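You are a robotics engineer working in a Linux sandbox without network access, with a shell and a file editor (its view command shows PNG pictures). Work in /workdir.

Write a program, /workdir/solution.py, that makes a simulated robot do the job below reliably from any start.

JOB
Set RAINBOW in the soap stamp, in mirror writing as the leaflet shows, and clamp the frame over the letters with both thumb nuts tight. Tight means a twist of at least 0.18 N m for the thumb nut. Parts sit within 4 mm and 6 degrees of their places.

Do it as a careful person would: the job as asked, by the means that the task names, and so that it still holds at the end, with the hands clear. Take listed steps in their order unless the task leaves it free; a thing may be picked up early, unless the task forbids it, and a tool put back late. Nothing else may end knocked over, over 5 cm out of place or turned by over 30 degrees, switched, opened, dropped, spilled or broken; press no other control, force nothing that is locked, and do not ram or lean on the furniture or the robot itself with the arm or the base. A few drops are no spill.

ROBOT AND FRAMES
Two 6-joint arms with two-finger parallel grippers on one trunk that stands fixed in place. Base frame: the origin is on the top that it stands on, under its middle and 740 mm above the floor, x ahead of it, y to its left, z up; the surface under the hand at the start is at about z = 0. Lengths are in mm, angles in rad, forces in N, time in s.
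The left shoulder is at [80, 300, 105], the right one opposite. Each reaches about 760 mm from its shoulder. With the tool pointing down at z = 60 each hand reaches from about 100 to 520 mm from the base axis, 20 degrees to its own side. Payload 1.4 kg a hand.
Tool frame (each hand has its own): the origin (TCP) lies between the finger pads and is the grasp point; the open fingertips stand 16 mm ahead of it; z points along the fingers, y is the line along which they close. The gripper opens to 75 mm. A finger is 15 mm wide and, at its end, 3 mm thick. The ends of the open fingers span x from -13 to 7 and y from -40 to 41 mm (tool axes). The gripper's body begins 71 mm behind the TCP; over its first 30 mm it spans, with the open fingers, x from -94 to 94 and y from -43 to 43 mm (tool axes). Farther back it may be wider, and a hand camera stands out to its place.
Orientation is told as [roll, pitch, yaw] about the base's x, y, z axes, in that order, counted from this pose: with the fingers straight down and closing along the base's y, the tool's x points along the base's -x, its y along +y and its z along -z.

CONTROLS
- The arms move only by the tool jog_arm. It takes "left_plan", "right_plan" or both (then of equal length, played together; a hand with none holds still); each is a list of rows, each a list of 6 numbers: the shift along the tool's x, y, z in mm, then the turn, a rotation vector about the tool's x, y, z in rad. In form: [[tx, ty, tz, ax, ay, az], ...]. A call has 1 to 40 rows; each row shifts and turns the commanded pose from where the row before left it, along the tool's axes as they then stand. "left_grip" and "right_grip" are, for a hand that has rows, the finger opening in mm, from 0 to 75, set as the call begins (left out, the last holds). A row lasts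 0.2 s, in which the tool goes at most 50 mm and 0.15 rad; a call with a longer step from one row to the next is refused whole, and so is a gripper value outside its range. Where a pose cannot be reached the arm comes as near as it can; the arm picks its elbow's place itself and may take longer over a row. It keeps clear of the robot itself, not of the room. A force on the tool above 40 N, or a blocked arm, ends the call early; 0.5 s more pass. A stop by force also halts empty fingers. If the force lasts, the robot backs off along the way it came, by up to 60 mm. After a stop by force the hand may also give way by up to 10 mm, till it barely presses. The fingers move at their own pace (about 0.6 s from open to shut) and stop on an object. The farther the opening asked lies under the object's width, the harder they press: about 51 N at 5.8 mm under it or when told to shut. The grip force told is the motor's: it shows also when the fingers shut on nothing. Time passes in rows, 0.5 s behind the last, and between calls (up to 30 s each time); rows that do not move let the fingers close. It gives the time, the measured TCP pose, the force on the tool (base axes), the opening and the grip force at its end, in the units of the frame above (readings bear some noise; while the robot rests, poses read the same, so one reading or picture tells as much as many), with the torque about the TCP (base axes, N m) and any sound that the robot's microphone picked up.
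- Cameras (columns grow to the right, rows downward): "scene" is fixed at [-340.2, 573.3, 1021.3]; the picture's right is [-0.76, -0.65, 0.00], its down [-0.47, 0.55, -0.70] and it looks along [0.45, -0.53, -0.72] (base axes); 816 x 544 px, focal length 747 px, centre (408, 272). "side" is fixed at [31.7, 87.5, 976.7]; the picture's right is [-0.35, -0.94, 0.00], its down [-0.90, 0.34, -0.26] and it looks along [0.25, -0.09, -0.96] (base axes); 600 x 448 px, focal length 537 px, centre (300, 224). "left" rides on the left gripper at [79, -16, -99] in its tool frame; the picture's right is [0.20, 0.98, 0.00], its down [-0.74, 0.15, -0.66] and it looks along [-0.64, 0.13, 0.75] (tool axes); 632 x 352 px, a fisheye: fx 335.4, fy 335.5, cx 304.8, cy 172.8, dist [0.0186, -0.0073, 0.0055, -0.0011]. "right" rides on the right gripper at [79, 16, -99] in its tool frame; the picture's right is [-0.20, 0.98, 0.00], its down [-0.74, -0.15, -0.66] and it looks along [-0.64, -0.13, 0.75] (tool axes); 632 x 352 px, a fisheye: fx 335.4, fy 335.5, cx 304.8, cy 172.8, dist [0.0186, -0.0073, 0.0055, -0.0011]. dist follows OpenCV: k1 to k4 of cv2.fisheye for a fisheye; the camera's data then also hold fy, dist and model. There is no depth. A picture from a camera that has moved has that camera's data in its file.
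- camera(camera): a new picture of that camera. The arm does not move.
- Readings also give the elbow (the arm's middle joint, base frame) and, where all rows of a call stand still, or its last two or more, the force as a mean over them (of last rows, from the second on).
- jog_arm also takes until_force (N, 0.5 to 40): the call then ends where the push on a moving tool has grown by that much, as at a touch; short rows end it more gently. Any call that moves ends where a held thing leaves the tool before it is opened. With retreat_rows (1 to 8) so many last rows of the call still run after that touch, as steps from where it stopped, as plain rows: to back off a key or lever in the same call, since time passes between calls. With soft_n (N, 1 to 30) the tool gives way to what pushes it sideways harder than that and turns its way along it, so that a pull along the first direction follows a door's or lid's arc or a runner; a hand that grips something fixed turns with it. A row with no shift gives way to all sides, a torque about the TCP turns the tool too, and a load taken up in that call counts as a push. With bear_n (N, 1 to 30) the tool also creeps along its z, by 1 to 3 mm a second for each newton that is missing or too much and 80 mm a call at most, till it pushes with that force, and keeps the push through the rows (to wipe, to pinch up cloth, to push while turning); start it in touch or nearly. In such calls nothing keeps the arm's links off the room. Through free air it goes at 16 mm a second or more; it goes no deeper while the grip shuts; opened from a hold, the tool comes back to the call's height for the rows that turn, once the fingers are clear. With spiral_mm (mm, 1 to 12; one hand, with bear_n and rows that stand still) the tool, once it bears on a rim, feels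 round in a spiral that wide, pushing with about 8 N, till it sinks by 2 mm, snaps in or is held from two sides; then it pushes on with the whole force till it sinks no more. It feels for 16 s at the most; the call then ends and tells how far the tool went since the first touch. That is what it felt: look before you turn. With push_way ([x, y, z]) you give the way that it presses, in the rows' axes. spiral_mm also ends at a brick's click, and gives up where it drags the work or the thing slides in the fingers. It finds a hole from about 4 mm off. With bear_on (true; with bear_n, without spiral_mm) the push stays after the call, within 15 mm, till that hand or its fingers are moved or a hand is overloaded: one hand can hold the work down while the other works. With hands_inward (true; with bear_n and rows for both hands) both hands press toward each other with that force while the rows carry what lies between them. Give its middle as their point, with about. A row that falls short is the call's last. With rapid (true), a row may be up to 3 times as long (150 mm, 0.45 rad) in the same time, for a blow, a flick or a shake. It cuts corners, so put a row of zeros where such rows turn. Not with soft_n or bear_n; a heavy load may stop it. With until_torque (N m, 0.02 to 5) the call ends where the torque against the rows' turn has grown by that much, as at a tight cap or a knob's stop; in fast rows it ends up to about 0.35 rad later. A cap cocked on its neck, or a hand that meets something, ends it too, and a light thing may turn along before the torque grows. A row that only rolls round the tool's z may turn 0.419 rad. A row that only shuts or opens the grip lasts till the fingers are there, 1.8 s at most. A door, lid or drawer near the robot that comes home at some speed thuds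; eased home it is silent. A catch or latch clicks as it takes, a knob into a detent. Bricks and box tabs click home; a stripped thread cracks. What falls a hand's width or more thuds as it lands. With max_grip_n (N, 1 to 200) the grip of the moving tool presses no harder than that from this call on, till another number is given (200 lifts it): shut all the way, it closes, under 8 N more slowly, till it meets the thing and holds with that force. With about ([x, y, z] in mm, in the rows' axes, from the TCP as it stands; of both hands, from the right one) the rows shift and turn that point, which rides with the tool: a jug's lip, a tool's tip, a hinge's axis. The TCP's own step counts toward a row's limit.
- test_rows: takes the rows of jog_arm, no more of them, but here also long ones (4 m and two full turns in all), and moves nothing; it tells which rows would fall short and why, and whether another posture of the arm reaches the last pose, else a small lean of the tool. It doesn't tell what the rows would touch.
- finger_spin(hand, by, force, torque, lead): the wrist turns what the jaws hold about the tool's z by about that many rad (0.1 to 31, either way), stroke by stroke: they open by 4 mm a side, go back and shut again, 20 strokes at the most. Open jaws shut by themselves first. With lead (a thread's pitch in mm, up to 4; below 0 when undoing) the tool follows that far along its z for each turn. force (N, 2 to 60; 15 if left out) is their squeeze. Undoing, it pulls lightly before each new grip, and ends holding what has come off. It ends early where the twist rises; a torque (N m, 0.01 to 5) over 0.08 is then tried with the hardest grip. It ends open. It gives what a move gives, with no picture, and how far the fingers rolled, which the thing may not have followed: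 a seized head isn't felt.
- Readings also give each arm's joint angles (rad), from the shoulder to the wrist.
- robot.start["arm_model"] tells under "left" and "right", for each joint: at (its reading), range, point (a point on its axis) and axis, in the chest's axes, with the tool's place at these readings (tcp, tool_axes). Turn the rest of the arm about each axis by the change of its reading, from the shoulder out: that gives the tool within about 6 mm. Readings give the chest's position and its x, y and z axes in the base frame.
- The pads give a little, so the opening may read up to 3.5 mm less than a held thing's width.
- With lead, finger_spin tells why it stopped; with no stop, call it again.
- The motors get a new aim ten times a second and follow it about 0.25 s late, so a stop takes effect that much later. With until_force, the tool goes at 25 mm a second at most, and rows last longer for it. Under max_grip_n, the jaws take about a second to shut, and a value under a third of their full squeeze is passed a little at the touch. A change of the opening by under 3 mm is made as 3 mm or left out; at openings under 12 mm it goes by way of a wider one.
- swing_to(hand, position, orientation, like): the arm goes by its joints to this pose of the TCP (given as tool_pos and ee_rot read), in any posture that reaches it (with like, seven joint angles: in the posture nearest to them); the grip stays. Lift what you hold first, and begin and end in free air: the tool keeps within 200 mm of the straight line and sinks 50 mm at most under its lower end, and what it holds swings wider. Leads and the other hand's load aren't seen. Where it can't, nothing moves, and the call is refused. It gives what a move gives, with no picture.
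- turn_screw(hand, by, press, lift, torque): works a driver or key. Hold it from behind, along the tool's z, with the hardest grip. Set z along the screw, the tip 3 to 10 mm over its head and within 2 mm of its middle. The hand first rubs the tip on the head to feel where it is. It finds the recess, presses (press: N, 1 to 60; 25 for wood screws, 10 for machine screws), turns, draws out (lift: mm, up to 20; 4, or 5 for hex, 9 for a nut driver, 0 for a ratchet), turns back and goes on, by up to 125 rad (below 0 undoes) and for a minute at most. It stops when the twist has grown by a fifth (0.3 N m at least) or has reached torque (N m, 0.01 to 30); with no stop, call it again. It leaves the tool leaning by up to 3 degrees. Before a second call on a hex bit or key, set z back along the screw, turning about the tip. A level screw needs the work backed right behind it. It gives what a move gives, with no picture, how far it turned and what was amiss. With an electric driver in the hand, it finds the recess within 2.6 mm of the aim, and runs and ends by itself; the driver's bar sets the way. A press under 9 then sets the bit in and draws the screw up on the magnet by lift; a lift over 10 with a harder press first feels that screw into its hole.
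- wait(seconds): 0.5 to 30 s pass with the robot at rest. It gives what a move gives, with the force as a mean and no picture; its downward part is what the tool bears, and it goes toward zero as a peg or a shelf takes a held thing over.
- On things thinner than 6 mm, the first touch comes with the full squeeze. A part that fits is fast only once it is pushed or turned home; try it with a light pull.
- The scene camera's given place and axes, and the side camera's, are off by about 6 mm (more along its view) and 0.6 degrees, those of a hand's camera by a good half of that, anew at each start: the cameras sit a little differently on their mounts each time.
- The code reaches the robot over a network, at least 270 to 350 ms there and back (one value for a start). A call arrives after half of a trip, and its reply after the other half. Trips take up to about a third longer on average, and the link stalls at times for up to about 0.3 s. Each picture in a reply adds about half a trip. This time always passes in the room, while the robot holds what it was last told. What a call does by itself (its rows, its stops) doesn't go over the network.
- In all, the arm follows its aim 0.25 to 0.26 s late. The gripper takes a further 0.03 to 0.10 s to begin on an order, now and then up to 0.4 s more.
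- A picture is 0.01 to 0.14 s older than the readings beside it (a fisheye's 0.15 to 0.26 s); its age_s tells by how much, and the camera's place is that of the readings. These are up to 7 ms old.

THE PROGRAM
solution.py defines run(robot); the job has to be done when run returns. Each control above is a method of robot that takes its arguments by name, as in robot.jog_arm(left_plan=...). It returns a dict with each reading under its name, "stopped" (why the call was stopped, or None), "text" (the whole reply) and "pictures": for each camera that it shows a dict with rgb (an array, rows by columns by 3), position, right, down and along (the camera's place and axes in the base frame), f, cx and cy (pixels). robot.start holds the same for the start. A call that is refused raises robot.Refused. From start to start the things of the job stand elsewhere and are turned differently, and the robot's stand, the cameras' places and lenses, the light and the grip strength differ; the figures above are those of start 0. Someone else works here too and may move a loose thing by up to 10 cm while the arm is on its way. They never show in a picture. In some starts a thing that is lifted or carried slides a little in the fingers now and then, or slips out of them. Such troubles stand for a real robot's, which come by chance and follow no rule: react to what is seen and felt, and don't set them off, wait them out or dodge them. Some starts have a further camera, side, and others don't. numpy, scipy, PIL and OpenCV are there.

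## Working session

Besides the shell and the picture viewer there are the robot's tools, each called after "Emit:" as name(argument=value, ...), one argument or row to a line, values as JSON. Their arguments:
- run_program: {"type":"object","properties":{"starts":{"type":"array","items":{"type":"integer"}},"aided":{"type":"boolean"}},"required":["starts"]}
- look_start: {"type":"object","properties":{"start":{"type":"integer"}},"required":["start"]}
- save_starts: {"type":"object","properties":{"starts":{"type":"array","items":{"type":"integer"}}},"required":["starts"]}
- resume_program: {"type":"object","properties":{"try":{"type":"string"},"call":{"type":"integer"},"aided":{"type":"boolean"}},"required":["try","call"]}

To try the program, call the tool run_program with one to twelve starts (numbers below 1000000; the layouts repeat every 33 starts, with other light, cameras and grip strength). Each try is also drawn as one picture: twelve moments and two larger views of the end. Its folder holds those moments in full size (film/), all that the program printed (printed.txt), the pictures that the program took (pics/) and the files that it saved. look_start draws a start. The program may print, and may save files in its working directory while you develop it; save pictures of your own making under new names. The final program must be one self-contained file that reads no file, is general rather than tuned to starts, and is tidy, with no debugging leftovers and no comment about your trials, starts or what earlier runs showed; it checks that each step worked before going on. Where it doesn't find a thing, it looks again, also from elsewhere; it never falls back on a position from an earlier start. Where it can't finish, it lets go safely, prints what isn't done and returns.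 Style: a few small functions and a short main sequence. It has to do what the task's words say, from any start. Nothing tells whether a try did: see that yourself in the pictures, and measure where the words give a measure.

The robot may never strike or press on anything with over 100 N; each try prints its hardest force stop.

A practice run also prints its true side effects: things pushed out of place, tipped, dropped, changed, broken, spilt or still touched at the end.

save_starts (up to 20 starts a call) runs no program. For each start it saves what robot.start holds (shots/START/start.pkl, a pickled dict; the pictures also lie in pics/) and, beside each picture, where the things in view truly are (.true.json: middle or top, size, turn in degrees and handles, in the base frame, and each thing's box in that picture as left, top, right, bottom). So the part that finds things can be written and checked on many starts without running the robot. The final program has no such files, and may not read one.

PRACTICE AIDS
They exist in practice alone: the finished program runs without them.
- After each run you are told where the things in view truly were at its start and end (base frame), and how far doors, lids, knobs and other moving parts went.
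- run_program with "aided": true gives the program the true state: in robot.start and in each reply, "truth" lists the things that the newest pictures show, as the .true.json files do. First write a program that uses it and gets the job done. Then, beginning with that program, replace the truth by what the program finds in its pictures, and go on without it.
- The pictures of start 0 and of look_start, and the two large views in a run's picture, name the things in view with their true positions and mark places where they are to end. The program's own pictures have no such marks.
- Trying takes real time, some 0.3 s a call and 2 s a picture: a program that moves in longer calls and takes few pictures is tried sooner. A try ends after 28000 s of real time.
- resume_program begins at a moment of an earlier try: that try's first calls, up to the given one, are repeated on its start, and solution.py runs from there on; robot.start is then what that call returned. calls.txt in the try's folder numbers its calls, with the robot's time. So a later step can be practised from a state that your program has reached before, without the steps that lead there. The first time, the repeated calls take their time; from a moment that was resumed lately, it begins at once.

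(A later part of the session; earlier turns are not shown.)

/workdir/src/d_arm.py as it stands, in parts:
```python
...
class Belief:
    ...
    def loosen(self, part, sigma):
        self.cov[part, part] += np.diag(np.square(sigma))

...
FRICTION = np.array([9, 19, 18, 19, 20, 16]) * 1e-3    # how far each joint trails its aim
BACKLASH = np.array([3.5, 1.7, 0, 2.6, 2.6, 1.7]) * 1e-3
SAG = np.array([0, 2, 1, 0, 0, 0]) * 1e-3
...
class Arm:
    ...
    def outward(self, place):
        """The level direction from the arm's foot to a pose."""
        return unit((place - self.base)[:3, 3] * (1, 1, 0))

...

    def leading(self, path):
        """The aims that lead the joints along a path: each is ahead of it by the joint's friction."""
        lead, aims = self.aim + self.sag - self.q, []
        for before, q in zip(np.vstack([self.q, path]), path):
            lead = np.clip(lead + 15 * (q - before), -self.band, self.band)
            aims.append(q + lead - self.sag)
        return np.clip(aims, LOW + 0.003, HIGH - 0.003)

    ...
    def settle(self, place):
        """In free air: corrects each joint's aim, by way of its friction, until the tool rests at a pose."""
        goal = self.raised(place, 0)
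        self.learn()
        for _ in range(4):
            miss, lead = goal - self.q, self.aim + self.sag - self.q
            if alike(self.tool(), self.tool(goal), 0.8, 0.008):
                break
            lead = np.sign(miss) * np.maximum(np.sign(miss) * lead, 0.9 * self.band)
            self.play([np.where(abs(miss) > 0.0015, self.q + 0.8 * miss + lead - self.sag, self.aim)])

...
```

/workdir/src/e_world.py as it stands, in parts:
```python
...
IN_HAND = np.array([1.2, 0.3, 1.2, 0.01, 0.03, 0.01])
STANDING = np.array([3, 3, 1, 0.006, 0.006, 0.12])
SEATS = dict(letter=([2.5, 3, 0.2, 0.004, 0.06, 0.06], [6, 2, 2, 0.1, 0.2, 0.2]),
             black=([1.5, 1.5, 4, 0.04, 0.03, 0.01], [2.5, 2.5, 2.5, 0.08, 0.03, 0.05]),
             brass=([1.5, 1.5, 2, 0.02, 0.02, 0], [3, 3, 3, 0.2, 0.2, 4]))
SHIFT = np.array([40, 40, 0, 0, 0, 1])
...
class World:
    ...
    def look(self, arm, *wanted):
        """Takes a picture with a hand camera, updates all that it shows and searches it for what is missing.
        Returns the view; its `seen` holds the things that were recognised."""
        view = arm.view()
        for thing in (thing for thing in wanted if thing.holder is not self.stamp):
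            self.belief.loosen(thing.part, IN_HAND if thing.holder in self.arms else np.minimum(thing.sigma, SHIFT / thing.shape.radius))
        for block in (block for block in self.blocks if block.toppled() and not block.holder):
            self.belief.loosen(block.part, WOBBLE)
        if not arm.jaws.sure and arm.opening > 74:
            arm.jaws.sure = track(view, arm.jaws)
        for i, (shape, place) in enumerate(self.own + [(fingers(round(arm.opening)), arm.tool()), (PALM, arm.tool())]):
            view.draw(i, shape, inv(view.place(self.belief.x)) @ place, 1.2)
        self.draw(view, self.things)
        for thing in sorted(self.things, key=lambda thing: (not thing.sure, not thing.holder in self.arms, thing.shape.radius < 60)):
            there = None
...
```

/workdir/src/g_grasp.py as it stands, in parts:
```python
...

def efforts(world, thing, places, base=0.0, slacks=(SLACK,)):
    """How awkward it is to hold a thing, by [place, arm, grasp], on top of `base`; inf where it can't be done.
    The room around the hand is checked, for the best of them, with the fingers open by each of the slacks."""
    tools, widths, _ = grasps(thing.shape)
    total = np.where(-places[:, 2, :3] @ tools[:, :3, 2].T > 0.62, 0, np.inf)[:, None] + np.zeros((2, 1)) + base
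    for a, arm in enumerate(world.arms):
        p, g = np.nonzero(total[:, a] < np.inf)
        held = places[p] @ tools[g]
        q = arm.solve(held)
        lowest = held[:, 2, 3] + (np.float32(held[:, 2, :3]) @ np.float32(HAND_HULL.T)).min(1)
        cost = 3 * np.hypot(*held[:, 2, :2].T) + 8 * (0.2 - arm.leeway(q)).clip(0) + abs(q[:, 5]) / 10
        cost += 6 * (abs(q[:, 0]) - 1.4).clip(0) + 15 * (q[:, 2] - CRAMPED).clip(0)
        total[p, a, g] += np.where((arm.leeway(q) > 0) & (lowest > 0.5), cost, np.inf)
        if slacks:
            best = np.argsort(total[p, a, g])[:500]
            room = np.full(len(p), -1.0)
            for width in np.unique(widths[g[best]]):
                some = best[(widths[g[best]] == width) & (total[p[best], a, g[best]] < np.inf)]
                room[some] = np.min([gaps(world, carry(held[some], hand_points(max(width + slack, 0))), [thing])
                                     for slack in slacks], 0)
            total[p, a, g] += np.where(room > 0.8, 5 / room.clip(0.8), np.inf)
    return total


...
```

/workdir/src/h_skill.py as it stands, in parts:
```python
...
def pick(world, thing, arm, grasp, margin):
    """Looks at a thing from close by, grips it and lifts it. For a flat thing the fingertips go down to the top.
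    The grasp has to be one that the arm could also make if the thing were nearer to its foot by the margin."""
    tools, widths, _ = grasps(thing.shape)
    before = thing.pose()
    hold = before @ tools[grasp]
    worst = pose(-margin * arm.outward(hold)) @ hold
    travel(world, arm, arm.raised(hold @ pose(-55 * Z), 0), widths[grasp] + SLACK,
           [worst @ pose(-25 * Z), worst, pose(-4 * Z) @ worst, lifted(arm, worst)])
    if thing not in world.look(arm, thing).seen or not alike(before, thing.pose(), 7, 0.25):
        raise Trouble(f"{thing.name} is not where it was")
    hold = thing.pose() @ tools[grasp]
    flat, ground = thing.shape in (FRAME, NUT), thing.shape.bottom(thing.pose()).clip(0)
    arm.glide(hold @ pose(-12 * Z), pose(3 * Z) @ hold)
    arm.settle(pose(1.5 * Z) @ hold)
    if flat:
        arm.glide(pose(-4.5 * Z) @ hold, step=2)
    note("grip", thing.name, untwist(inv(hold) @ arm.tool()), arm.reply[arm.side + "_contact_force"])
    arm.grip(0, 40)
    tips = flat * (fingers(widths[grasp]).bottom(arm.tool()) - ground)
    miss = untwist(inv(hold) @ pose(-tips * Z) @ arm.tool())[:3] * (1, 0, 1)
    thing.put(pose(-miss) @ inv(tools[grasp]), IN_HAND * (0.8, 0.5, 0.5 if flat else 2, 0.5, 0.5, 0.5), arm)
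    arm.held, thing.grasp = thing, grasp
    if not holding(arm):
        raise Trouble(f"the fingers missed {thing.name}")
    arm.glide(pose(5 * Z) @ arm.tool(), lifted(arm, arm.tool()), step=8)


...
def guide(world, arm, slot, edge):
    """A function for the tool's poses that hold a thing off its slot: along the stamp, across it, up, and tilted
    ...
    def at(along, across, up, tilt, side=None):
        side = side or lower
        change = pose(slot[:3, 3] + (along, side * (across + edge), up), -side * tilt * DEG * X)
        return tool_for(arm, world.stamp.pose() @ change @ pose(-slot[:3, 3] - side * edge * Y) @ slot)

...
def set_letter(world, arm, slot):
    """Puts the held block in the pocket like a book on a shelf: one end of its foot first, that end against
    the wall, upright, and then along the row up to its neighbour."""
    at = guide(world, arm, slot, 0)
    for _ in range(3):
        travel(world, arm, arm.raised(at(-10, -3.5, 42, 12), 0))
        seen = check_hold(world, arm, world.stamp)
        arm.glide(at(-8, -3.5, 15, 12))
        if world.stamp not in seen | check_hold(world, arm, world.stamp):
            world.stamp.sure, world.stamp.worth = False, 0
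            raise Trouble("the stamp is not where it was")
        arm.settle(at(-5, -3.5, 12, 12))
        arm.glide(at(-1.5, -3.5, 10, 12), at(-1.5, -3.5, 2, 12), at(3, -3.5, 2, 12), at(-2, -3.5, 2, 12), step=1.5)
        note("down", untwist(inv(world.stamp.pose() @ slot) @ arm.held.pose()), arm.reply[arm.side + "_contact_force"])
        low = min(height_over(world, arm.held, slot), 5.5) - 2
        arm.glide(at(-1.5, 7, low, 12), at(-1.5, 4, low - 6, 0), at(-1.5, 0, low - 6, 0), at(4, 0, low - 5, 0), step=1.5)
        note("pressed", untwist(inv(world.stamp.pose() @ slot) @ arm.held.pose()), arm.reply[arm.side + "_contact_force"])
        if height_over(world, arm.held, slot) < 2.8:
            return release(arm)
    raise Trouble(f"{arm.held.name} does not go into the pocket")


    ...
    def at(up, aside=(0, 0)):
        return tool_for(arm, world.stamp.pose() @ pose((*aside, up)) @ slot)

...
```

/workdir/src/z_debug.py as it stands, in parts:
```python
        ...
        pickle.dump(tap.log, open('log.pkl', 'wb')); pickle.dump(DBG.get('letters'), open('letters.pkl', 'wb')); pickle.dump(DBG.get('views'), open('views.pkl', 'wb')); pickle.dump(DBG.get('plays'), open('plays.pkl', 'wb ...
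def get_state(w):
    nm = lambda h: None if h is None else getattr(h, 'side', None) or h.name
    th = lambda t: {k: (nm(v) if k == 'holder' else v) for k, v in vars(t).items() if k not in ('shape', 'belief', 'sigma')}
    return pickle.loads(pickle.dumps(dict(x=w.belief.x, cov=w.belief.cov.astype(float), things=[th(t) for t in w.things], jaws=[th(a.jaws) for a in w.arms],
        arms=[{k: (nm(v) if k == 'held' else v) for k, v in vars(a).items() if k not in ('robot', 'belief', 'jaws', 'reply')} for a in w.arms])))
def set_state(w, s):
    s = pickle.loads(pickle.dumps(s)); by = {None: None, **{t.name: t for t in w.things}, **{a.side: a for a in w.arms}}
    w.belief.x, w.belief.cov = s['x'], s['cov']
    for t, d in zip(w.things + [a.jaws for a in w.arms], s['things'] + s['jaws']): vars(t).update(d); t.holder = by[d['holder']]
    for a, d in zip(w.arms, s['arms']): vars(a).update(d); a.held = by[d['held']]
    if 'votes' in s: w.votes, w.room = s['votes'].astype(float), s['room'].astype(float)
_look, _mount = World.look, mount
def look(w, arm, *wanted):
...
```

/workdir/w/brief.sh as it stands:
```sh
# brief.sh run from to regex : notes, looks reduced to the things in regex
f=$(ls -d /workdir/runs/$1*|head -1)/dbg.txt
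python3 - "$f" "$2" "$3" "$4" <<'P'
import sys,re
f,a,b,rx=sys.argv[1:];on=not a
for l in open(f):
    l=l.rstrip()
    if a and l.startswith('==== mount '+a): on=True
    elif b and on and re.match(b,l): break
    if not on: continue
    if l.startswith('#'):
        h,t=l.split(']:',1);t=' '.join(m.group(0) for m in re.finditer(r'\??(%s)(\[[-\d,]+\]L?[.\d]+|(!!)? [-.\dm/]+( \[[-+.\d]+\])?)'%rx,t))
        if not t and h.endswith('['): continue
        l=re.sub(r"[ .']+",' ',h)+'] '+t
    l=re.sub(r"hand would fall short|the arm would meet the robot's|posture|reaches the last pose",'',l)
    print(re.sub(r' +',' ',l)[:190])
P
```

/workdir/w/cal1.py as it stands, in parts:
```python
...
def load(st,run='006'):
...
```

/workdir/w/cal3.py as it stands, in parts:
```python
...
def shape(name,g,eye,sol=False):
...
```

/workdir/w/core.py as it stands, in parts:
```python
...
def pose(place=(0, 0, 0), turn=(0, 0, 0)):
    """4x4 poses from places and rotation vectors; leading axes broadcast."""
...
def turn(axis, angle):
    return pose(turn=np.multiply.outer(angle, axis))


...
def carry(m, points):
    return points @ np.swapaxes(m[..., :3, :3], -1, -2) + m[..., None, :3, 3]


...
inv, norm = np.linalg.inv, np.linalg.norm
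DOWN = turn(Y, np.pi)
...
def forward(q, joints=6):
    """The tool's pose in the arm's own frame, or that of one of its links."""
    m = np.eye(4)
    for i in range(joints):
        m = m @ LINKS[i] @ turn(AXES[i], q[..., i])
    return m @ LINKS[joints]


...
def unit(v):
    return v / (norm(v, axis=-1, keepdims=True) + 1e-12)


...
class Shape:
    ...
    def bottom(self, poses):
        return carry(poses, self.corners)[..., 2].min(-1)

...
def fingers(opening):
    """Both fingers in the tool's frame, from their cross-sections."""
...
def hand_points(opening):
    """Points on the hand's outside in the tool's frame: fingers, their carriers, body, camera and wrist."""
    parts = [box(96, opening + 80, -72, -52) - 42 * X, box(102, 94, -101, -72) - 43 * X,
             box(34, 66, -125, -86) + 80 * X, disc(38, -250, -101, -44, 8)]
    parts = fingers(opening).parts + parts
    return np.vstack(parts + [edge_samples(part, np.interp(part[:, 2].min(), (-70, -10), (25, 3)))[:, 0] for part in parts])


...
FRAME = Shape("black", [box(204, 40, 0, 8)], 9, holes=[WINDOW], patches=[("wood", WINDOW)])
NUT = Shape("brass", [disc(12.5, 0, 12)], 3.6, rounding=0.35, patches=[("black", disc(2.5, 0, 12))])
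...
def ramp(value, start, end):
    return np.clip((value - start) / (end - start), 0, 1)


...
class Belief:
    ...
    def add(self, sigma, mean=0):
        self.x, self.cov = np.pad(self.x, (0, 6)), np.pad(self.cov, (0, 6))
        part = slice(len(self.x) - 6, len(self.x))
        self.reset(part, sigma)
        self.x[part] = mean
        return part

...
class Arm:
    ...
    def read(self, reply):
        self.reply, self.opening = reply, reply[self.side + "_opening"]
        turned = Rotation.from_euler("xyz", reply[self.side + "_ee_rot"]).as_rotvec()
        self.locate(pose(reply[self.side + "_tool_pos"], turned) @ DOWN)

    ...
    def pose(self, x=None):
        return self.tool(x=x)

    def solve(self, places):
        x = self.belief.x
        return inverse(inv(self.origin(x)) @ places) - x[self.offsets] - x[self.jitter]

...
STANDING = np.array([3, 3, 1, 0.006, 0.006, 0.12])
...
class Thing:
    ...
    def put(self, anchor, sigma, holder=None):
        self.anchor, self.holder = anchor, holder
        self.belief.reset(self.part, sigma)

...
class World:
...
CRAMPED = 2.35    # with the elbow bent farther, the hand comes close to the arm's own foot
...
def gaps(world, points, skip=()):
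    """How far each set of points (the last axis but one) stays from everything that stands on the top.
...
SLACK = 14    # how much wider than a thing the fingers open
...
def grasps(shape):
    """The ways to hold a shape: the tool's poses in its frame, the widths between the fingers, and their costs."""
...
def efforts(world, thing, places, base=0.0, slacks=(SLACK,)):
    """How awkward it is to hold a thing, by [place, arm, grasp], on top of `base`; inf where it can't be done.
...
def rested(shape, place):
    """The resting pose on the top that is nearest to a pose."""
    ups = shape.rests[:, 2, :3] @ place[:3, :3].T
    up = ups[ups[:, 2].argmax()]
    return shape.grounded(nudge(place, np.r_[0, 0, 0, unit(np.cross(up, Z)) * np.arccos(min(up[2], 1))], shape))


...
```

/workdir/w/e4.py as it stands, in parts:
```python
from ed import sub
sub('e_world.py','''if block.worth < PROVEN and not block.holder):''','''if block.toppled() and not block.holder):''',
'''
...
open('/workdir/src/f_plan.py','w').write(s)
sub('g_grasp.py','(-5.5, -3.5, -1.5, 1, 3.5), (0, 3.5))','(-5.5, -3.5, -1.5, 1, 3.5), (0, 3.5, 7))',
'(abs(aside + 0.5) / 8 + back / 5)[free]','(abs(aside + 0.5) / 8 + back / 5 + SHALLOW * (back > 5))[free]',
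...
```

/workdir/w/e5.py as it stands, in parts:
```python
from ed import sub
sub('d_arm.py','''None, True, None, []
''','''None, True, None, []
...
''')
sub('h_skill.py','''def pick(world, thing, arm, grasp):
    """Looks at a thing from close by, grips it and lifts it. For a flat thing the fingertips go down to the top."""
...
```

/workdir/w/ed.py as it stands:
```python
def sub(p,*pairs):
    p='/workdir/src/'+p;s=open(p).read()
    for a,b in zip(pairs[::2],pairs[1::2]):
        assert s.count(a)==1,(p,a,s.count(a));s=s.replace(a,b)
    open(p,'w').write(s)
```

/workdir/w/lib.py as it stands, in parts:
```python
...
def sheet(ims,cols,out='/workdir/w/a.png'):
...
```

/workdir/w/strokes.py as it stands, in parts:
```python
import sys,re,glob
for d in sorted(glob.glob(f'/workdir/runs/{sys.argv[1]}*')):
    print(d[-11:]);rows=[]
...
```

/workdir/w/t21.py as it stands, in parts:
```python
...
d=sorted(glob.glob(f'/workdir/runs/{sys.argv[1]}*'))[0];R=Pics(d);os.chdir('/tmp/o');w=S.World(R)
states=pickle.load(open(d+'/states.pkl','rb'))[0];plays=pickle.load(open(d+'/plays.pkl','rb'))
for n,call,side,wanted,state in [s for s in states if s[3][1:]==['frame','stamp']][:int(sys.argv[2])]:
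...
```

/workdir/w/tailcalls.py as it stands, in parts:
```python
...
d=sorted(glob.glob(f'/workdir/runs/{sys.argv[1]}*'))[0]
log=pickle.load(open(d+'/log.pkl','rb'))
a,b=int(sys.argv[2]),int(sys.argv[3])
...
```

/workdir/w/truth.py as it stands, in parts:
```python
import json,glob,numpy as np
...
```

```bash
cd /workdir/w; sh brief.sh 039_start23 "O" "" "O" | grep -v -E "test_rows|robot is in" | head -30; cat > t24.py <<'E'
from lib import *
import core,fake
d=sorted(glob.glob(f'/workdir/runs/{sys.argv[1]}*'))[0];name=sys.argv[2]
exec(open('/workdir/src/z_debug.py').read().split('def get_state')[1].join(['def get_state','']).split('_look, _mount')[0])
call,state=pickle.load(open(d+'/states.pkl','rb'))[1][name]
class R: start=fake.fat(pickle.load(open(d+'/log.pkl','rb'))[0][2])
w=World(R);set_state(w,state);t=[t for t in w.things if t.name==name][0]
t.put(rested(t.shape,t.pose()),STANDING);print(t.pose())
tools,widths,costs=grasps(t.shape)
e0=efforts(w,t,t.pose()[None],costs+np.zeros((2,1)),())[0];e1=efforts(w,t,t.pose()[None],costs+np.zeros((2,1)))[0]
for a,arm in enumerate(w.arms):
    print(arm.side,np.isfinite(e0[a]).sum(),np.isfinite(e1[a]).sum())
    seen=set()
    for g in np.argsort(e0[a]):
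        key=tuple(tools[g][:3,:3].round(2).ravel())
        if not np.isfinite(e0[a,g]) or key in seen: continue
        seen.add(key);h=t.pose()@tools[g];pts=carry(h,hand_points(widths[g]+SLACK));gp=gaps(w,pts[:,None],[t]);k=gp.argmin()
        print('  ',g,e0[a,g].round(1),e1[a,g].round(1),'dir',h[:3,2],'cam',h[:3,0],'q',arm.solve(h),'gap',gp.min().round(1),pts[k].round())
E
python t24.py 039_start23 O
```

```text
==== mount O at call 199
plan O right 469 [125. 90. 0.] cost=9.8 direct=inf least=2.2 tool=[[0.0, 0.0, -1.0], [0.0, 1.5, 31.0]]
plan O right 488 [ 110. -120. 0.] cost=11.2 direct=inf least=2.2 tool=[[-0.0, -0.3, -1.0], [0.0, 2.5, 34.3]]
plan O right 472 [125. 90. 0.] cost=13.1 direct=inf least=2.2 tool=[[0.0, 0.0, -1.0], [-0.0, -1.0, 31.0]]
plan O right 491 [140. 120. 0.] cost=14.6 direct=inf least=2.2 tool=[[-0.0, -0.3, -1.0], [0.0, 0.1, 34.9]]
plan O right 470 [125. 105. 0.] cost=16.2 direct=inf least=2.2 tool=[[0.0, 0.0, -1.0], [0.0, 1.5, 34.5]]
plan O right 490 [125. 90. 0.] cost=18.3 direct=inf least=2.2 tool=[[-0.0, -0.3, -1.0], [-0.0, -0.8, 31.6]]
plan O right 450 [140. 105. 0.] cost=18.8 direct=inf least=2.2 tool=[[0.0, 0.3, -1.0], [0.0, 0.9, 38.8]]
plan O right 466 [140. 105. 0.] cost=19.3 direct=inf least=2.2 tool=[[0.0, 0.0, -1.0], [0.0, 3.5, 31.0]]
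plan O right 487 [140. 105. 0.] cost=22.0 direct=inf least=2.2 tool=[[-0.0, -0.3, -1.0], [0.0, 1.6, 30.9]]
#45 c257 look r [ 152 -331 83 ] [ O ] O .74m.75/1/.81/3
 c258 jog_arm: None |
trouble the right arm was stopped: out of reach
plan O right 828 [ 110. -135. 0.] cost=14.0 direct=inf least=2.2 tool=[[0.5, -0.0, -0.9], [-7.6, 0.0, 36.2]]
 c259 jog_arm: None |
plan O right 828 [200. 135. 0.] cost=19.1 direct=inf least=2.2 tool=[[0.5, -0.0, -0.9], [-7.6, 0.0, 36.2]]
plan O right 453 [200. 135. 0.] cost=23.5 direct=inf least=2.2 tool=[[0.0, 0.3, -1.0], [-0.0, -1.0, 38.3]]
plan O right 831 [ 110. -135. 0.] cost=23.4 direct=inf least=2.2 tool=[[0.5, -0.0, -0.9], [-5.5, 0.0, 37.5]]
plan O right 463 [125. 90. 0.] cost=23.7 direct=inf least=2.2 tool=[[0.0, 0.0, -1.0], [0.0, 5.5, 31.0]]
plan O right 491 [125. 105. 0.] cost=23.8 direct=inf least=2.2 tool=[[-0.0, -0.3, -1.0], [0.0, 0.1, 34.9]]
plan O right 828 [ 110. -120. 0.] cost=27.2 direct=inf least=2.2 tool=[[0.5, -0.0, -0.9], [-7.6, 0.0, 36.2]]
plan O right 464 [140. 120. 0.] cost=27.0 direct=inf least=2.2 tool=[[0.0, 0.0, -1.0], [0.0, 5.5, 34.5]]
plan O right 450 [200. 135. 0.] cost=27.0 direct=inf least=2.2 tool=[[0.0, 0.3, -1.0], [0.0, 0.9, 38.8]]
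plan O right 490 [125. 105. 0.] cost=27.6 direct=inf least=2.2 tool=[[-0.0, -0.3, -1.0], [-0.0, -0.8, 31.6]]
plan O right 467 [140. 105. 0.] cost=30.9 direct=inf least=2.2 tool=[[0.0, 0.0, -1.0], [0.0, 3.5, 34.5]]
plan O right 487 [110. 120. 0.] cost=31.4 direct=inf least=2.2 tool=[[-0.0, -0.3, -1.0], [0.0, 1.6, 30.9]]
plan O right 453 [155. 120. 0.] cost=31.5 direct=inf least=2.2 tool=[[0.0, 0.3, -1.0], [-0.0, -1.0, 38.3]]
plan O right 831 [ 110. -120. 0.] cost=31.6 direct=inf least=2.2 tool=[[0.5, -0.0, -0.9], [-5.5, 0.0, 37.5]]
plan O right 492 [ 110. -120. 0.] cost=34.3 direct=inf least=2.2 tool=[[-0.0, -0.3, -1.0], [0.0, 1.0, 38.3]]
plan O right 463 [125. 105. 0.] cost=34.7 direct=inf least=2.2 tool=[[0.0, 0.0, -1.0], [0.0, 5.5, 31.0]]
[[  -0.91    0.42   -0.    146.51]
 [  -0.42   -0.91    0.   -315.39]
 [   0.      0.      1.      0.  ]
 [   0.      0.      0.      1.  ]]
right 281 23
   841 2.3 inf dir [-0.64 -0.29 -0.71] cam [-0.64 -0.29  0.71] q [ 0.22  0.32  2.31  1.23  0.14 -0.15] gap -8.0 [ 297. -298.   34.]
   517 2.6 inf dir [-0.29  0.64 -0.71] cam [-0.29  0.64  0.71] q [-0.84  0.28  2.37  1.21 -0.21  0.22] gap -24.0 [ 214. -372.   27.]
   823 2.6 inf dir [-0.45 -0.21 -0.87] cam [-0.79 -0.36  0.5 ] q [ 0.19  0.04  2.41  1.15  0.11 -0.21] gap -5.7 [ 279. -307.   44.]
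   499 3.3 inf dir [-0.21  0.45 -0.87] cam [-0.36  0.79  0.5 ] q [-0.8  -0.01  2.46  1.14 -0.17  0.31] gap -18.7 [ 210. -371.   36.]
   808 3.4 inf dir [-0.24 -0.11 -0.97] cam [-0.88 -0.4   0.26] q [ 0.13 -0.27  2.52  1.1   0.07 -0.28] gap -8.0 [  71. -313.  138.]
   484 3.9 inf dir [-0.11  0.24 -0.97] cam [-0.4   0.88  0.26] q [-0.71 -0.33  2.55  1.11 -0.11  0.43] gap 0.8 [ 207. -365.   56.]
   793 4.0 inf dir [ 0. -0. -1.] cam [-0.91 -0.42  0.  ] q [ 0.03 -0.6   2.61  1.09 -0.01 -0.4 ] gap -7.6 [  61. -318.  156.]
   469 4.2 5.0 dir [ 0. -0. -1.] cam [-0.42  0.91 -0.  ] q [-0.54 -0.64  2.62  1.11 -0.    0.61] gap 6.4 [ 194. -347.   61.]
   1112 5.7 inf dir [ 0. -0. -1.] cam [ 0.42 -0.91  0.  ] q [ 0.42 -0.92  2.69  1.32 -0.01 -1.58] gap -7.0 [  75. -289.   83.]
   454 5.8 inf dir [ 0.11 -0.24 -0.97] cam [-0.4   0.88 -0.26] q [-0.18 -0.9   2.67  1.17  0.21  0.94] gap -6.3 [  89. -319.   80.]
   778 5.9 inf dir [ 0.24  0.11 -0.97] cam [-0.88 -0.4  -0.26] q [-0.21 -0.93  2.68  1.13 -0.16 -0.62] gap -4.8 [  56. -320.   98.]
   150 6.7 inf dir [ 0. -0. -1.] cam [ 0.91  0.42 -0.  ] q [-0.78 -1.    2.7   1.39  0.    1.94] gap -18.7 [  56. -305.  132.]
   1127 6.7 inf dir [ 0.11 -0.24 -0.97] cam [ 0.4  -0.88  0.26] q [ 1.03 -0.76  2.73  1.27  0.2  -0.95] gap -15.8 [  69. -276.   67.]
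   763 7.3 inf dir [ 0.45  0.21 -0.87] cam [-0.79 -0.36 -0.5 ] q [-0.84 -1.09  2.72  1.28 -0.5  -1.22] gap -14.1 [  71. -298.  114.]
   439 7.3 inf dir [ 0.21 -0.45 -0.87] cam [-0.36  0.79 -0.5 ] q [ 0.47 -0.9   2.7   1.33  0.51  1.62] gap -13.6 [  83. -306.   72.]
   1142 7.6 inf dir [ 0.21 -0.45 -0.87] cam [ 0.36 -0.79  0.5 ] q [ 1.34 -0.41  2.74  1.18  0.29 -0.59] gap -20.8 [  73. -284.   58.]
   1160 8.3 inf dir [ 0.29 -0.64 -0.71] cam [ 0.29 -0.64  0.71] q [ 1.48 -0.02  2.71  1.11  0.34 -0.39] gap -23.3 [  77. -292.   58.]
   168 9.4 inf dir [ 0.24  0.11 -0.97] cam [0.88 0.4  0.26] q [-1.63 -0.94  2.76  1.38 -0.23  1.08] gap -28.4 [  69. -310.   56.]
   183 12.6 inf dir [ 0.45  0.21 -0.87] cam [0.79 0.36 0.5 ] q [-2.08 -0.57  2.8   1.28 -0.3   0.57] gap -33.5 [  54. -295.   49.]
   198 14.2 inf dir [ 0.64  0.29 -0.71] cam [0.64 0.29 0.71] q [-2.26 -0.12  2.79  1.13 -0.32  0.34] gap -31.9 [  67. -307.   38.]
left 15 0
   424 2.5 inf dir [ 0.29 -0.64 -0.71] cam [-0.29  0.64 -0.71] q [-1.45  0.97  0.93  0.54 -0.22 -0.16] gap -22.9 [  78. -295.   62.]
```

```bash
cd /workdir/w; python - <<'E'
import pickle,re,collections
L=pickle.load(open('/workdir/runs/039_start23/log.pkl','rb'))
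last=None
for i,(n,k,r) in enumerate(L):
    if i>199 and i<300 and n in('test_rows','jog_arm','swing_to'):
        t=' '.join(l for l in r['text'].split('\n') if 'short' in l or n=='test_rows')
        rows=len(list(k.values())[0]) if n!='swing_to' else 0
        print(i,n[:4],rows,re.sub(r"hand would fall short|the arm would meet|posture|reaches the last pose",'',t)[:170])
E
```

```text
200 test 21 right : row 19, 20, 21 (row 19:  the robot's body; short by 6.0 mm and 0.0 rad; no clear   from here)
201 test 24 right : row 22, 23, 24 (row 22:  the robot's body; short by 6.0 mm and 0.0 rad; no clear   from here)
202 test 22 right : row 20, 21, 22 (row 20:  the robot's body; short by 6.0 mm and 0.0 rad; no clear   from here)
203 test 25 right : row 23, 24, 25 (row 23:  the robot's body; short by 7.0 mm and 0.0 rad; no clear   from here)
204 test 39 right : row 33, 34, 35, 36, 37, 38, 39 (row 33:  the robot's body; short by 5.0 mm and 0.035 rad; no clear   from here)
205 test 39 right : row 33, 34, 35, 36, 37, 38, 39 (row 33:  the robot's body; short by 5.0 mm and 0.035 rad; no clear   from here)
206 test 38 right : row 32, 33, 34, 35, 36, 37, 38 (row 32:  the robot's body; short by 7.0 mm and 0.087 rad; no clear   from here)
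207 test 38 right : row 32, 33, 34, 35, 36, 37, 38 (row 32:  the robot's body; short by 7.0 mm and 0.087 rad; no clear   from here)
208 test 21 right : row 20, 21 (row 20:  the robot's body; short by 5.0 mm and 0.0 rad; another  of the arm )
209 test 21 right : row 20, 21 (row 20:  the robot's body; short by 5.0 mm and 0.0 rad; another  of the arm )
210 test 37 right : row 35, 36 (row 35:  the robot's body; short by 20.0 mm and 0.035 rad; another  of the arm )
211 test 37 right : row 35, 36 (row 35:  the robot's body; short by 20.0 mm and 0.035 rad; another  of the arm )
212 test 36 right : row 34, 35, 36 (row 34:  the robot's body; short by 23.0 mm and 0.035 rad; another  of the arm )
213 test 36 right : row 34, 35, 36 (row 34:  the robot's body; short by 23.0 mm and 0.035 rad; another  of the arm )
214 test 21 right : row 19, 20, 21 (row 19:  the robot's body; short by 9.0 mm and 0.0 rad; no clear   from here)
215 test 24 right : row 22, 23, 24 (row 22:  the robot's body; short by 8.0 mm and 0.0 rad; no clear   from here)
216 test 39 right : row 33, 34, 35, 36, 37, 38, 39 (row 33:  the robot's body; short by 8.0 mm and 0.052 rad; no clear   from here)
217 test 39 right : row 33, 34, 35, 36, 37, 38, 39 (row 33:  the robot's body; short by 8.0 mm and 0.052 rad; no clear   from here)
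218 test 22 right : row 20, 21, 22 (row 20:  the robot's body; short by 9.0 mm and 0.0 rad; no clear   from here)
219 test 25 right : row 23, 24, 25 (row 23:  the robot's body; short by 10.0 mm and 0.0 rad; no clear   from here)
220 test 39 right : row 33, 34, 35, 36, 37, 38, 39 (row 33:  the robot's body; short by 9.0 mm and 0.122 rad; no clear   from here)
221 test 39 right : row 33, 34, 35, 36, 37, 38, 39 (row 33:  the robot's body; short by 9.0 mm and 0.122 rad; no clear   from here)
222 test 21 right : row 20, 21 (row 20:  the robot's body; short by 21.0 mm and 0.0 rad; another  of the arm )
223 test 22 right : row 21, 22 (row 21:  the robot's body; short by 19.0 mm and 0.0 rad; another  of the arm )
224 test 37 right : row 34, 35, 36, 37 (row 34:  the robot's body; short by 4.0 mm and 0.0 rad; another  of the arm )
225 test 37 right : row 34, 35, 36, 37 (row 34:  the robot's body; short by 4.0 mm and 0.0 rad; another  of the arm )
226 test 37 right : row 35, 36, 37 (row 35:  the robot's body; short by 28.0 mm and 0.052 rad; another  of the arm )
227 test 37 right : row 35, 36, 37 (row 35:  the robot's body; short by 28.0 mm and 0.052 rad; another  of the arm )
228 test 21 right : row 19, 20, 21 (row 19:  the robot's body; short by 5.0 mm and 0.0 rad; no clear   from here)
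229 test 24 right : row 22, 23, 24 (row 22:  the robot's body; short by 4.0 mm and 0.0 rad; no clear   from here)
230 test 22 right : row 20, 21, 22 (row 20:  the robot's body; short by 5.0 mm and 0.0 rad; no clear   from here)
231 test 25 right : row 23, 24, 25 (row 23:  the robot's body; short by 5.0 mm and 0.0 rad; no clear   from here)
232 test 39 right : row 33, 34, 35, 36, 37, 38, 39 (row 33:  the robot's body; short by 5.0 mm and 0.035 rad; no clear   from here)
233 test 39 right : row 33, 34, 35, 36, 37, 38, 39 (row 33:  the robot's body; short by 5.0 mm and 0.035 rad; no clear   from here)
234 test 38 right : row 32, 33, 34, 35, 36, 37, 38 (row 32:  the robot's body; short by 6.0 mm and 0.087 rad; no clear   from here)
235 test 38 right : row 32, 33, 34, 35, 36, 37, 38 (row 32:  the robot's body; short by 6.0 mm and 0.087 rad; no clear   from here)
236 test 21 right : row 20, 21 (row 20:  the robot's body; short by 24.0 mm and 0.0 rad; another  of the arm )
237 test 22 right : row 21, 22 (row 21:  the robot's body; short by 21.0 mm and 0.0 rad; another  of the arm )
238 test 37 right : row 34, 35, 36, 37 (row 34:  the robot's body; short by 17.0 mm and 0.035 rad; another  of the arm )
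239 test 37 right : row 34, 35, 36, 37 (row 34:  the robot's body; short by 17.0 mm and 0.035 rad; another  of the arm )
240 test 37 right : row 34, 35, 36, 37 (row 34:  the robot's body; short by 14.0 mm and 0.017 rad; another  of the arm )
241 test 37 right : row 34, 35, 36, 37 (row 34:  the robot's body; short by 14.0 mm and 0.017 rad; another  of the arm )
242 test 25 right : row 23, 24, 25 (row 23:  the robot's body; short by 19.0 mm and 0.0 rad; no clear   from here)
243 test 26 right : row 24, 25, 26 (row 24:  the robot's body; short by 18.0 mm and 0.0 rad; no clear   from here)
244 test 23 right : row 20, 21, 22, 23 (row 20:  the robot's body; short by 7.0 mm and 0.087 rad; no clear   from here)
245 test 23 right : row 20, 21, 22, 23 (row 20:  the robot's body; short by 8.0 mm and 0.052 rad; no clear   from here)
246 test 21 right : row 19, 20, 21 (row 19:  the robot's body; short by 5.0 mm and 0.0 rad; no clear   from here; it does with the tool turned by [0.471, 0.209, 0.035] rad about the 
247 test 24 right : row 22, 23, 24 (row 22:  the robot's body; short by 4.0 mm and 0.0 rad; no clear   from here; it does with the tool turned by [0.471, 0.209, 0.035] rad about the 
248 test 22 right : row 20, 21, 22 (row 20:  the robot's body; short by 4.0 mm and 0.0 rad; no clear   from here; it does with the tool turned by [0.471, 0.209, 0.035] rad about the 
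249 test 24 right : row 22, 23, 24 (row 22:  the robot's body; short by 4.0 mm and 0.0 rad; no clear   from here; it does with the tool turned by [0.471, 0.209, 0.035] rad about the 
250 test 39 right : row 33, 34, 35, 36, 37, 38, 39 (row 33:  the robot's body; short by 4.0 mm and 0.017 rad; no clear   from here; it does with the tool turned by [0.471, 0.209, 0.0
251 test 39 right : row 33, 34, 35, 36, 37, 38, 39 (row 33:  the robot's body; short by 4.0 mm and 0.017 rad; no clear   from here; it does with the tool turned by [0.471, 0.209, 0.0
252 test 38 right : row 32, 33, 34, 35, 36, 37, 38 (row 32:  the robot's body; short by 5.0 mm and 0.07 rad; no clear   from here; it does with the tool turned by [0.471, 0.209, 0.03
253 test 38 right : row 32, 33, 34, 35, 36, 37, 38 (row 32:  the robot's body; short by 5.0 mm and 0.07 rad; no clear   from here; it does with the tool turned by [0.471, 0.209, 0.03
254 test 21 every row is in reach
255 jog_ 40 
256 jog_ 34 
258 jog_ 17 right hand out of reach, approached as far as the arm can: row 13 (row 13:  the robot's body; short by 3.0 mm and 0.017 rad)
259 jog_ 14 right hand out of reach, approached as far as the arm can: row 2 (row 2:  the robot's body; short by 9.0 mm and 0.017 rad)
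260 jog_ 16 
261 swin 0 
262 test 28 right : row 26, 27 (row 26:  the robot's body; short by 24.0 mm and 0.035 rad; another  of the arm )
263 test 37 right : row 35, 36 (row 35:  the robot's body; short by 23.0 mm and 0.035 rad; another  of the arm )
264 test 31 right : row 29, 30 (row 29:  the robot's body; short by 23.0 mm and 0.035 rad; another  of the arm )
265 test 31 right : row 29, 30 (row 29:  the robot's body; short by 23.0 mm and 0.035 rad; another  of the arm )
266 test 28 right : row 26, 27 (row 26:  the robot's body; short by 24.0 mm and 0.035 rad; another  of the arm )
267 test 37 right : row 35, 36 (row 35:  the robot's body; short by 23.0 mm and 0.035 rad; another  of the arm )
268 test 31 right : row 29, 30 (row 29:  the robot's body; short by 23.0 mm and 0.035 rad; another  of the arm )
269 test 31 right : row 29, 30 (row 29:  the robot's body; short by 23.0 mm and 0.035 rad; another  of the arm )
270 test 28 right : row 6, 7, 8, 9, 10, 11, 12, 13, 14, 15, 16, 17, 18, 19, 20, 21, 22, 23, 24, 25, 26, 27, 28 (row 6:  the robot's body; short by 4.0 mm and 0.035 rad; no clear   fr
271 test 22 right : row 19, 20, 21, 22 (row 19:  the robot's body; short by 4.0 mm and 0.0 rad; no clear   from here)
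272 test 28 right : row 26, 27 (row 26:  the robot's body; short by 25.0 mm and 0.035 rad; another  of the arm )
273 test 37 right : row 35, 36 (row 35:  the robot's body; short by 24.0 mm and 0.035 rad; another  of the arm )
274 test 31 right : row 29, 30 (row 29:  the robot's body; short by 24.0 mm and 0.035 rad; another  of the arm )
275 test 31 right : row 29, 30 (row 29:  the robot's body; short by 24.0 mm and 0.035 rad; another  of the arm )
276 test 12 right : row 7, 8, 9, 10, 11, 12 (row 7:  the robot's body; short by 2.0 mm and 0.07 rad; no clear   from here; it does with the tool turned by [-0.07, 0.244, -0.017] rad 
277 test 12 right : row 7, 8, 9, 10, 11, 12 (row 7:  the robot's body; short by 2.0 mm and 0.07 rad; no clear   from here; it does with the tool turned by [-0.07, 0.244, -0.017] rad 
278 test 18 right : row 14, 15, 16, 17, 18 (row 14:  the robot's body; short by 6.0 mm and 0.0 rad; no clear   from here; it does with the tool turned by [-0.087, 0.244, -0.017] rad 
279 test 27 right : row 22, 23, 24, 25, 26, 27 (row 22:  the robot's body; short by 11.0 mm and 0.017 rad; no clear   from here; it does with the tool turned by [-0.087, 0.244, -0.01
280 test 27 right : row 22, 23, 24, 25, 26, 27 (row 22:  the robot's body; short by 11.0 mm and 0.017 rad; no clear   from here; it does with the tool turned by [-0.087, 0.244, -0.01
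281 test 33 right : row 29, 30, 31, 32, 33 (row 29:  the robot's body; short by 4.0 mm and 0.0 rad; no clear   from here; it does with the tool turned by [-0.087, 0.244, -0.017] rad 
282 test 6 right : row 4, 5, 6 (row 4:  the robot's body; short by 30.0 mm and 0.035 rad; another  of the arm )
283 test 6 right : row 4, 5, 6 (row 4:  the robot's body; short by 30.0 mm and 0.035 rad; another  of the arm )
284 test 12 right : row 10, 11, 12 (row 10:  the robot's body; short by 30.0 mm and 0.035 rad; another  of the arm )
285 test 25 right : row 23, 24, 25 (row 23:  the robot's body; short by 29.0 mm and 0.035 rad; another  of the arm )
286 test 25 right : row 23, 24, 25 (row 23:  the robot's body; short by 29.0 mm and 0.035 rad; another  of the arm )
287 test 31 right : row 29, 30, 31 (row 29:  the robot's body; short by 26.0 mm and 0.035 rad; another  of the arm )
288 test 28 right : row 26, 27 (row 26:  the robot's body; short by 24.0 mm and 0.035 rad; another  of the arm )
289 test 37 right : row 35, 36 (row 35:  the robot's body; short by 23.0 mm and 0.035 rad; another  of the arm )
290 test 31 right : row 29, 30 (row 29:  the robot's body; short by 23.0 mm and 0.035 rad; another  of the arm )
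291 test 31 right : row 29, 30 (row 29:  the robot's body; short by 23.0 mm and 0.035 rad; another  of the arm )
292 test 12 right : row 4, 5, 6, 7, 8, 9, 10, 11, 12 (row 4:  the robot's body; short by 6.0 mm and 0.052 rad; no clear   from here; it does with the tool turned by [-0.07, 0.244, -0
293 test 12 right : row 4, 5, 6, 7, 8, 9, 10, 11, 12 (row 4:  the robot's body; short by 6.0 mm and 0.052 rad; no clear   from here; it does with the tool turned by [-0.07, 0.244, -0
294 test 18 right : row 14, 15, 16, 17, 18 (row 14:  the robot's body; short by 4.0 mm and 0.0 rad; no clear   from here; it does with the tool turned by [-0.07, 0.244, -0.017] rad a
295 test 27 right : row 22, 23, 24, 25, 26, 27 (row 22:  the robot's body; short by 10.0 mm and 0.017 rad; no clear   from here; it does with the tool turned by [-0.087, 0.244, -0.01
296 test 27 right : row 22, 23, 24, 25, 26, 27 (row 22:  the robot's body; short by 10.0 mm and 0.017 rad; no clear   from here; it does with the tool turned by [-0.087, 0.244, -0.01
297 test 33 right : row 30, 31, 32, 33 (row 30:  the robot's body; short by 31.0 mm and 0.0 rad; no clear   from here; it does with the tool turned by [-0.087, 0.244, -0.017] rad abo
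298 test 28 right : row 7, 8, 9, 10, 11, 12, 13, 14, 15, 16, 17, 18, 19, 20, 21, 22, 23, 24, 25, 26, 27, 28 (row 7:  the robot's body; short by 5.0 mm and 0.07 rad; no clear   from h
299 test 22 right : row 19, 20, 21, 22 (row 19:  the robot's body; short by 4.0 mm and 0.0 rad; no clear   from here)
```

```bash
cd /workdir/w; python - <<'E'
import cv2,glob,numpy as np
f=sorted(glob.glob('/workdir/runs/039_start23/dbg/045_*'))[0];a=cv2.imread(f)
c=cv2.imread(sorted(glob.glob('/workdir/runs/039_start23/dbg/*chart*'))[-1])
s=cv2.imread(sorted(glob.glob('/workdir/runs/039_start23/film/*'))[-3]);print(a.shape,c.shape,s.shape)
a=cv2.resize(a,None,fx=.6,fy=.6);c=cv2.resize(c,None,fx=.75,fy=.75)
from lib import sheet
sheet([a,c,s],2,'m1.png')
E
```

```text
(704, 1264, 3) (525, 1020, 3) (400, 640, 3)
```

View /workdir/w/m1.png

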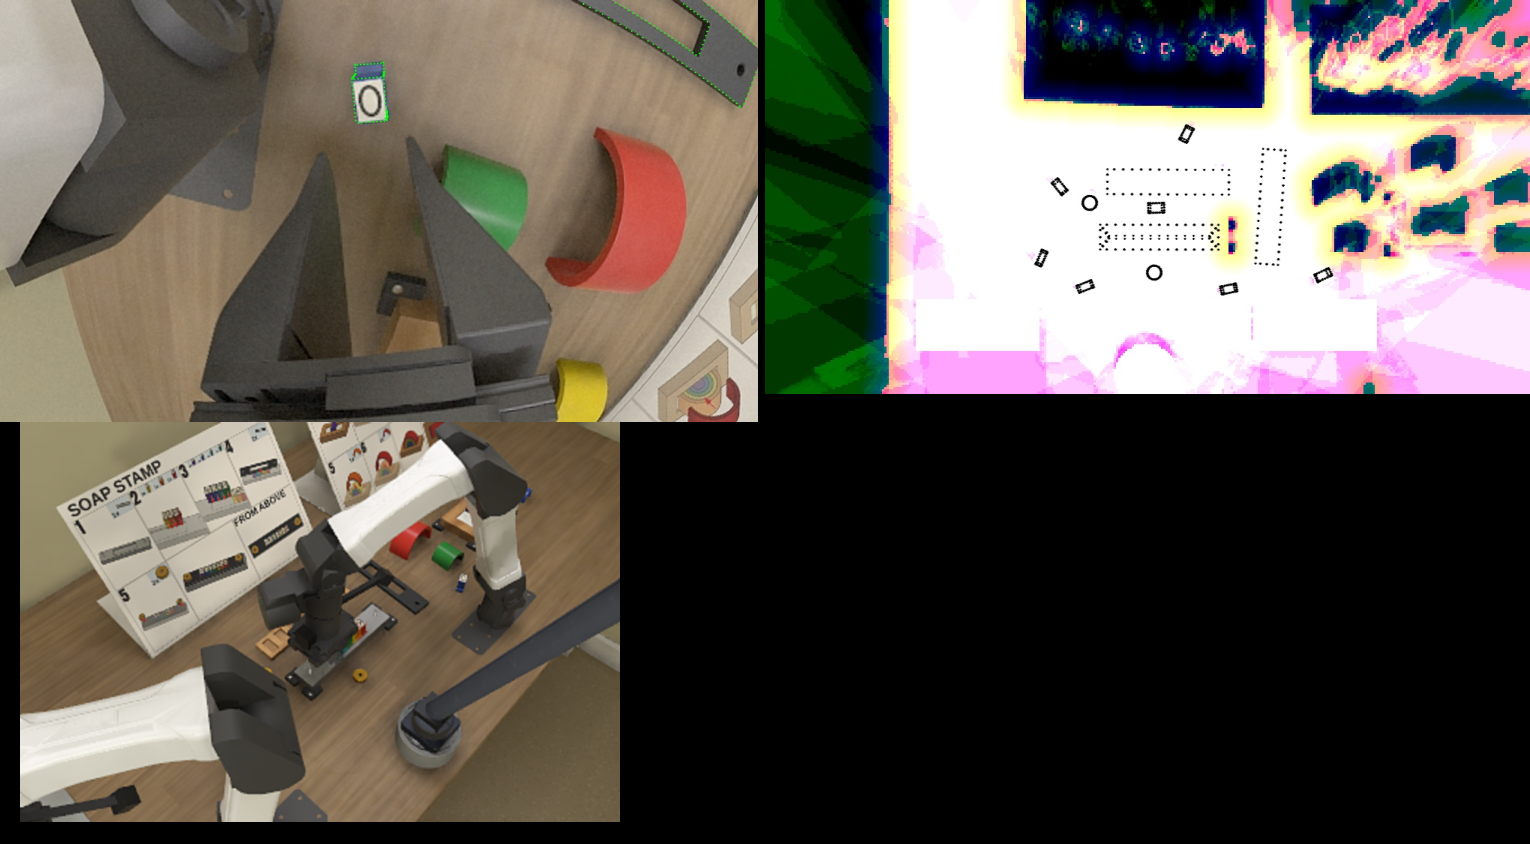

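```bash
cd /workdir/w; python - <<'E'
from ed import sub
sub('d_arm.py', '''BACKLASH = np''', '''LOADED = np.array([0, 5.5, 0, 0, 0, 0]) * 1e-5    # and how much farther for each mm of reach beyond 280
BACKLASH = np''',
'''    def leading(self, path):''', '''    def friction(self, q):
        return self.band + LOADED * (norm(forward(q)[:2, 3]) - 280)

    def leading(self, path):''',
'''            lead = np.clip(lead + 15 * (q - before), -self.band, self.band)
''', '''            band = self.friction(q)
            lead = np.clip(lead + 15 * (q - before), -band, band)
''', '''lead, 0.9 * self.band)''', '''lead, 0.9 * self.friction(goal))''')
sub('e_world.py', '''black=([1.5, 1.5, 4, 0.04, 0.03, 0.01], [2.5, 2.5, 2.5, 0.08, 0.03, 0.05])''', '''black=([1.5, 1.5, 4, 0.04, 0.03, 0.01], [4, 4, 7, 0.12, 0.08, 0.06])''',
'''            self.belief.loosen(thing.part, IN_HAND if thing.holder in self.arms else np.minimum(thing.sigma, SHIFT / thing.shape.radius))
''', '''            slip = IN_HAND + LENGTHWISE * (thing is self.frame)
            self.belief.loosen(thing.part, slip if thing.holder else np.minimum(thing.sigma, SHIFT / thing.shape.radius))
''', '''STANDING = np''', '''LENGTHWISE = np.array([4, 0, 0, 0, 0.015, 0])    # the frame can slide along itself with little to show for it
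STANDING = np''')
sub('g_grasp.py', '''def efforts(''', '''def eased(arm, shape, holds):
    """Close to the arm's foot, the tool leans sideways away from it. A block follows the closing fingers."""
    lean = 0.25 * ramp(arm.solve(holds)[..., 2], CRAMPED + 0.05, CRAMPED + 0.3) * (shape not in (FRAME, NUT))
    return holds @ turn(X, lean * (arm.outward(holds) * holds[..., :3, 1]).sum(-1))


def efforts(''', '''        held = places[p] @ tools[g]
''', '''        held = eased(arm, thing.shape, places[p] @ tools[g])
''')
sub('d_arm.py', "unit((place - self.base)[:3, 3] * (1, 1, 0))", "unit((place - self.base)[..., :3, 3] * (1, 1, 0))")
sub('h_skill.py', '''    hold = before @ tools[grasp]
''', '''    hold = eased(arm, thing.shape, before @ tools[grasp])
''', '''    hold = thing.pose() @ tools[grasp]
    flat, ground = thing.shape in (FRAME, NUT), thing.shape.bottom(thing.pose()).clip(0)
''', '''    hold = eased(arm, thing.shape, thing.pose() @ tools[grasp])
    ground = thing.shape.bottom(thing.pose()).clip(0)
    flat = thing.shape in (FRAME, NUT) and ground < 5
''', '''    at = guide(world, arm, slot, 0)
    for _ in range(3):
''', '''    at = guide(world, arm, slot, 0)
    for deep in (2, 0, -2):
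''', '''at(-1.5, -3.5, 2, 12), at(3, -3.5, 2, 12), at(-2, -3.5, 2, 12), step''', '''at(-1.5, -3.5, deep, 12), at(3, -3.5, deep, 12), at(-2, -3.5, deep, 12), step''',
'''slot), 5.5) - 2
''', '''slot), 5.5) + deep - 4
''')
E
python - <<'E'
from lib import *
class A: pass
h=pose((100,0,0))@DOWN@turn(Z,np.pi/2);print(h[:3,1],(h@turn(X,.2*h[0,1]))[:3,2],'-> z must point to -x (hand leans outward)')
E
python t24.py 039_start23 O | head -14
```

```text
[1. 0. 0.] [-0.2  -0.   -0.98] -> z must point to -x (hand leans outward)
[[  -0.91    0.42   -0.    146.51]
 [  -0.42   -0.91    0.   -315.39]
 [   0.      0.      1.      0.  ]
 [   0.      0.      0.      1.  ]]
right 263 70
   841 2.3 inf dir [-0.64 -0.29 -0.71] cam [-0.64 -0.29  0.71] q [ 0.22  0.32  2.31  1.23  0.14 -0.15] gap -8.0 [ 297. -298.   34.]
   823 2.6 inf dir [-0.45 -0.21 -0.87] cam [-0.79 -0.36  0.5 ] q [ 0.19  0.04  2.41  1.15  0.11 -0.21] gap -5.7 [ 279. -307.   44.]
   517 2.6 inf dir [-0.29  0.64 -0.71] cam [-0.29  0.64  0.71] q [-0.84  0.28  2.37  1.21 -0.21  0.22] gap -24.0 [ 214. -372.   27.]
   499 3.1 inf dir [-0.21  0.45 -0.87] cam [-0.36  0.79  0.5 ] q [-0.8  -0.01  2.46  1.14 -0.17  0.31] gap -18.7 [ 210. -371.   36.]
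   808 3.3 inf dir [-0.24 -0.11 -0.97] cam [-0.88 -0.4   0.26] q [ 0.13 -0.27  2.52  1.1   0.07 -0.28] gap -8.0 [  71. -313.  138.]
   484 3.5 inf dir [-0.11  0.24 -0.97] cam [-0.4   0.88  0.26] q [-0.71 -0.33  2.55  1.11 -0.11  0.43] gap 0.8 [ 207. -365.   56.]
   793 4.0 6.2 dir [ 0. -0. -1.] cam [-0.91 -0.42  0.  ] q [ 0.03 -0.6   2.61  1.09 -0.01 -0.4 ] gap -7.6 [  61. -318.  156.]
   469 4.0 inf dir [ 0. -0. -1.] cam [-0.42  0.91 -0.  ] q [-0.54 -0.64  2.62  1.11 -0.    0.61] gap 6.4 [ 194. -347.   61.]
   454 5.1 6.6 dir [ 0.11 -0.24 -0.97] cam [-0.4   0.88 -0.26] q [-0.18 -0.9   2.67  1.17  0.21  0.94] gap -6.3 [  89. -319.   80.]
```

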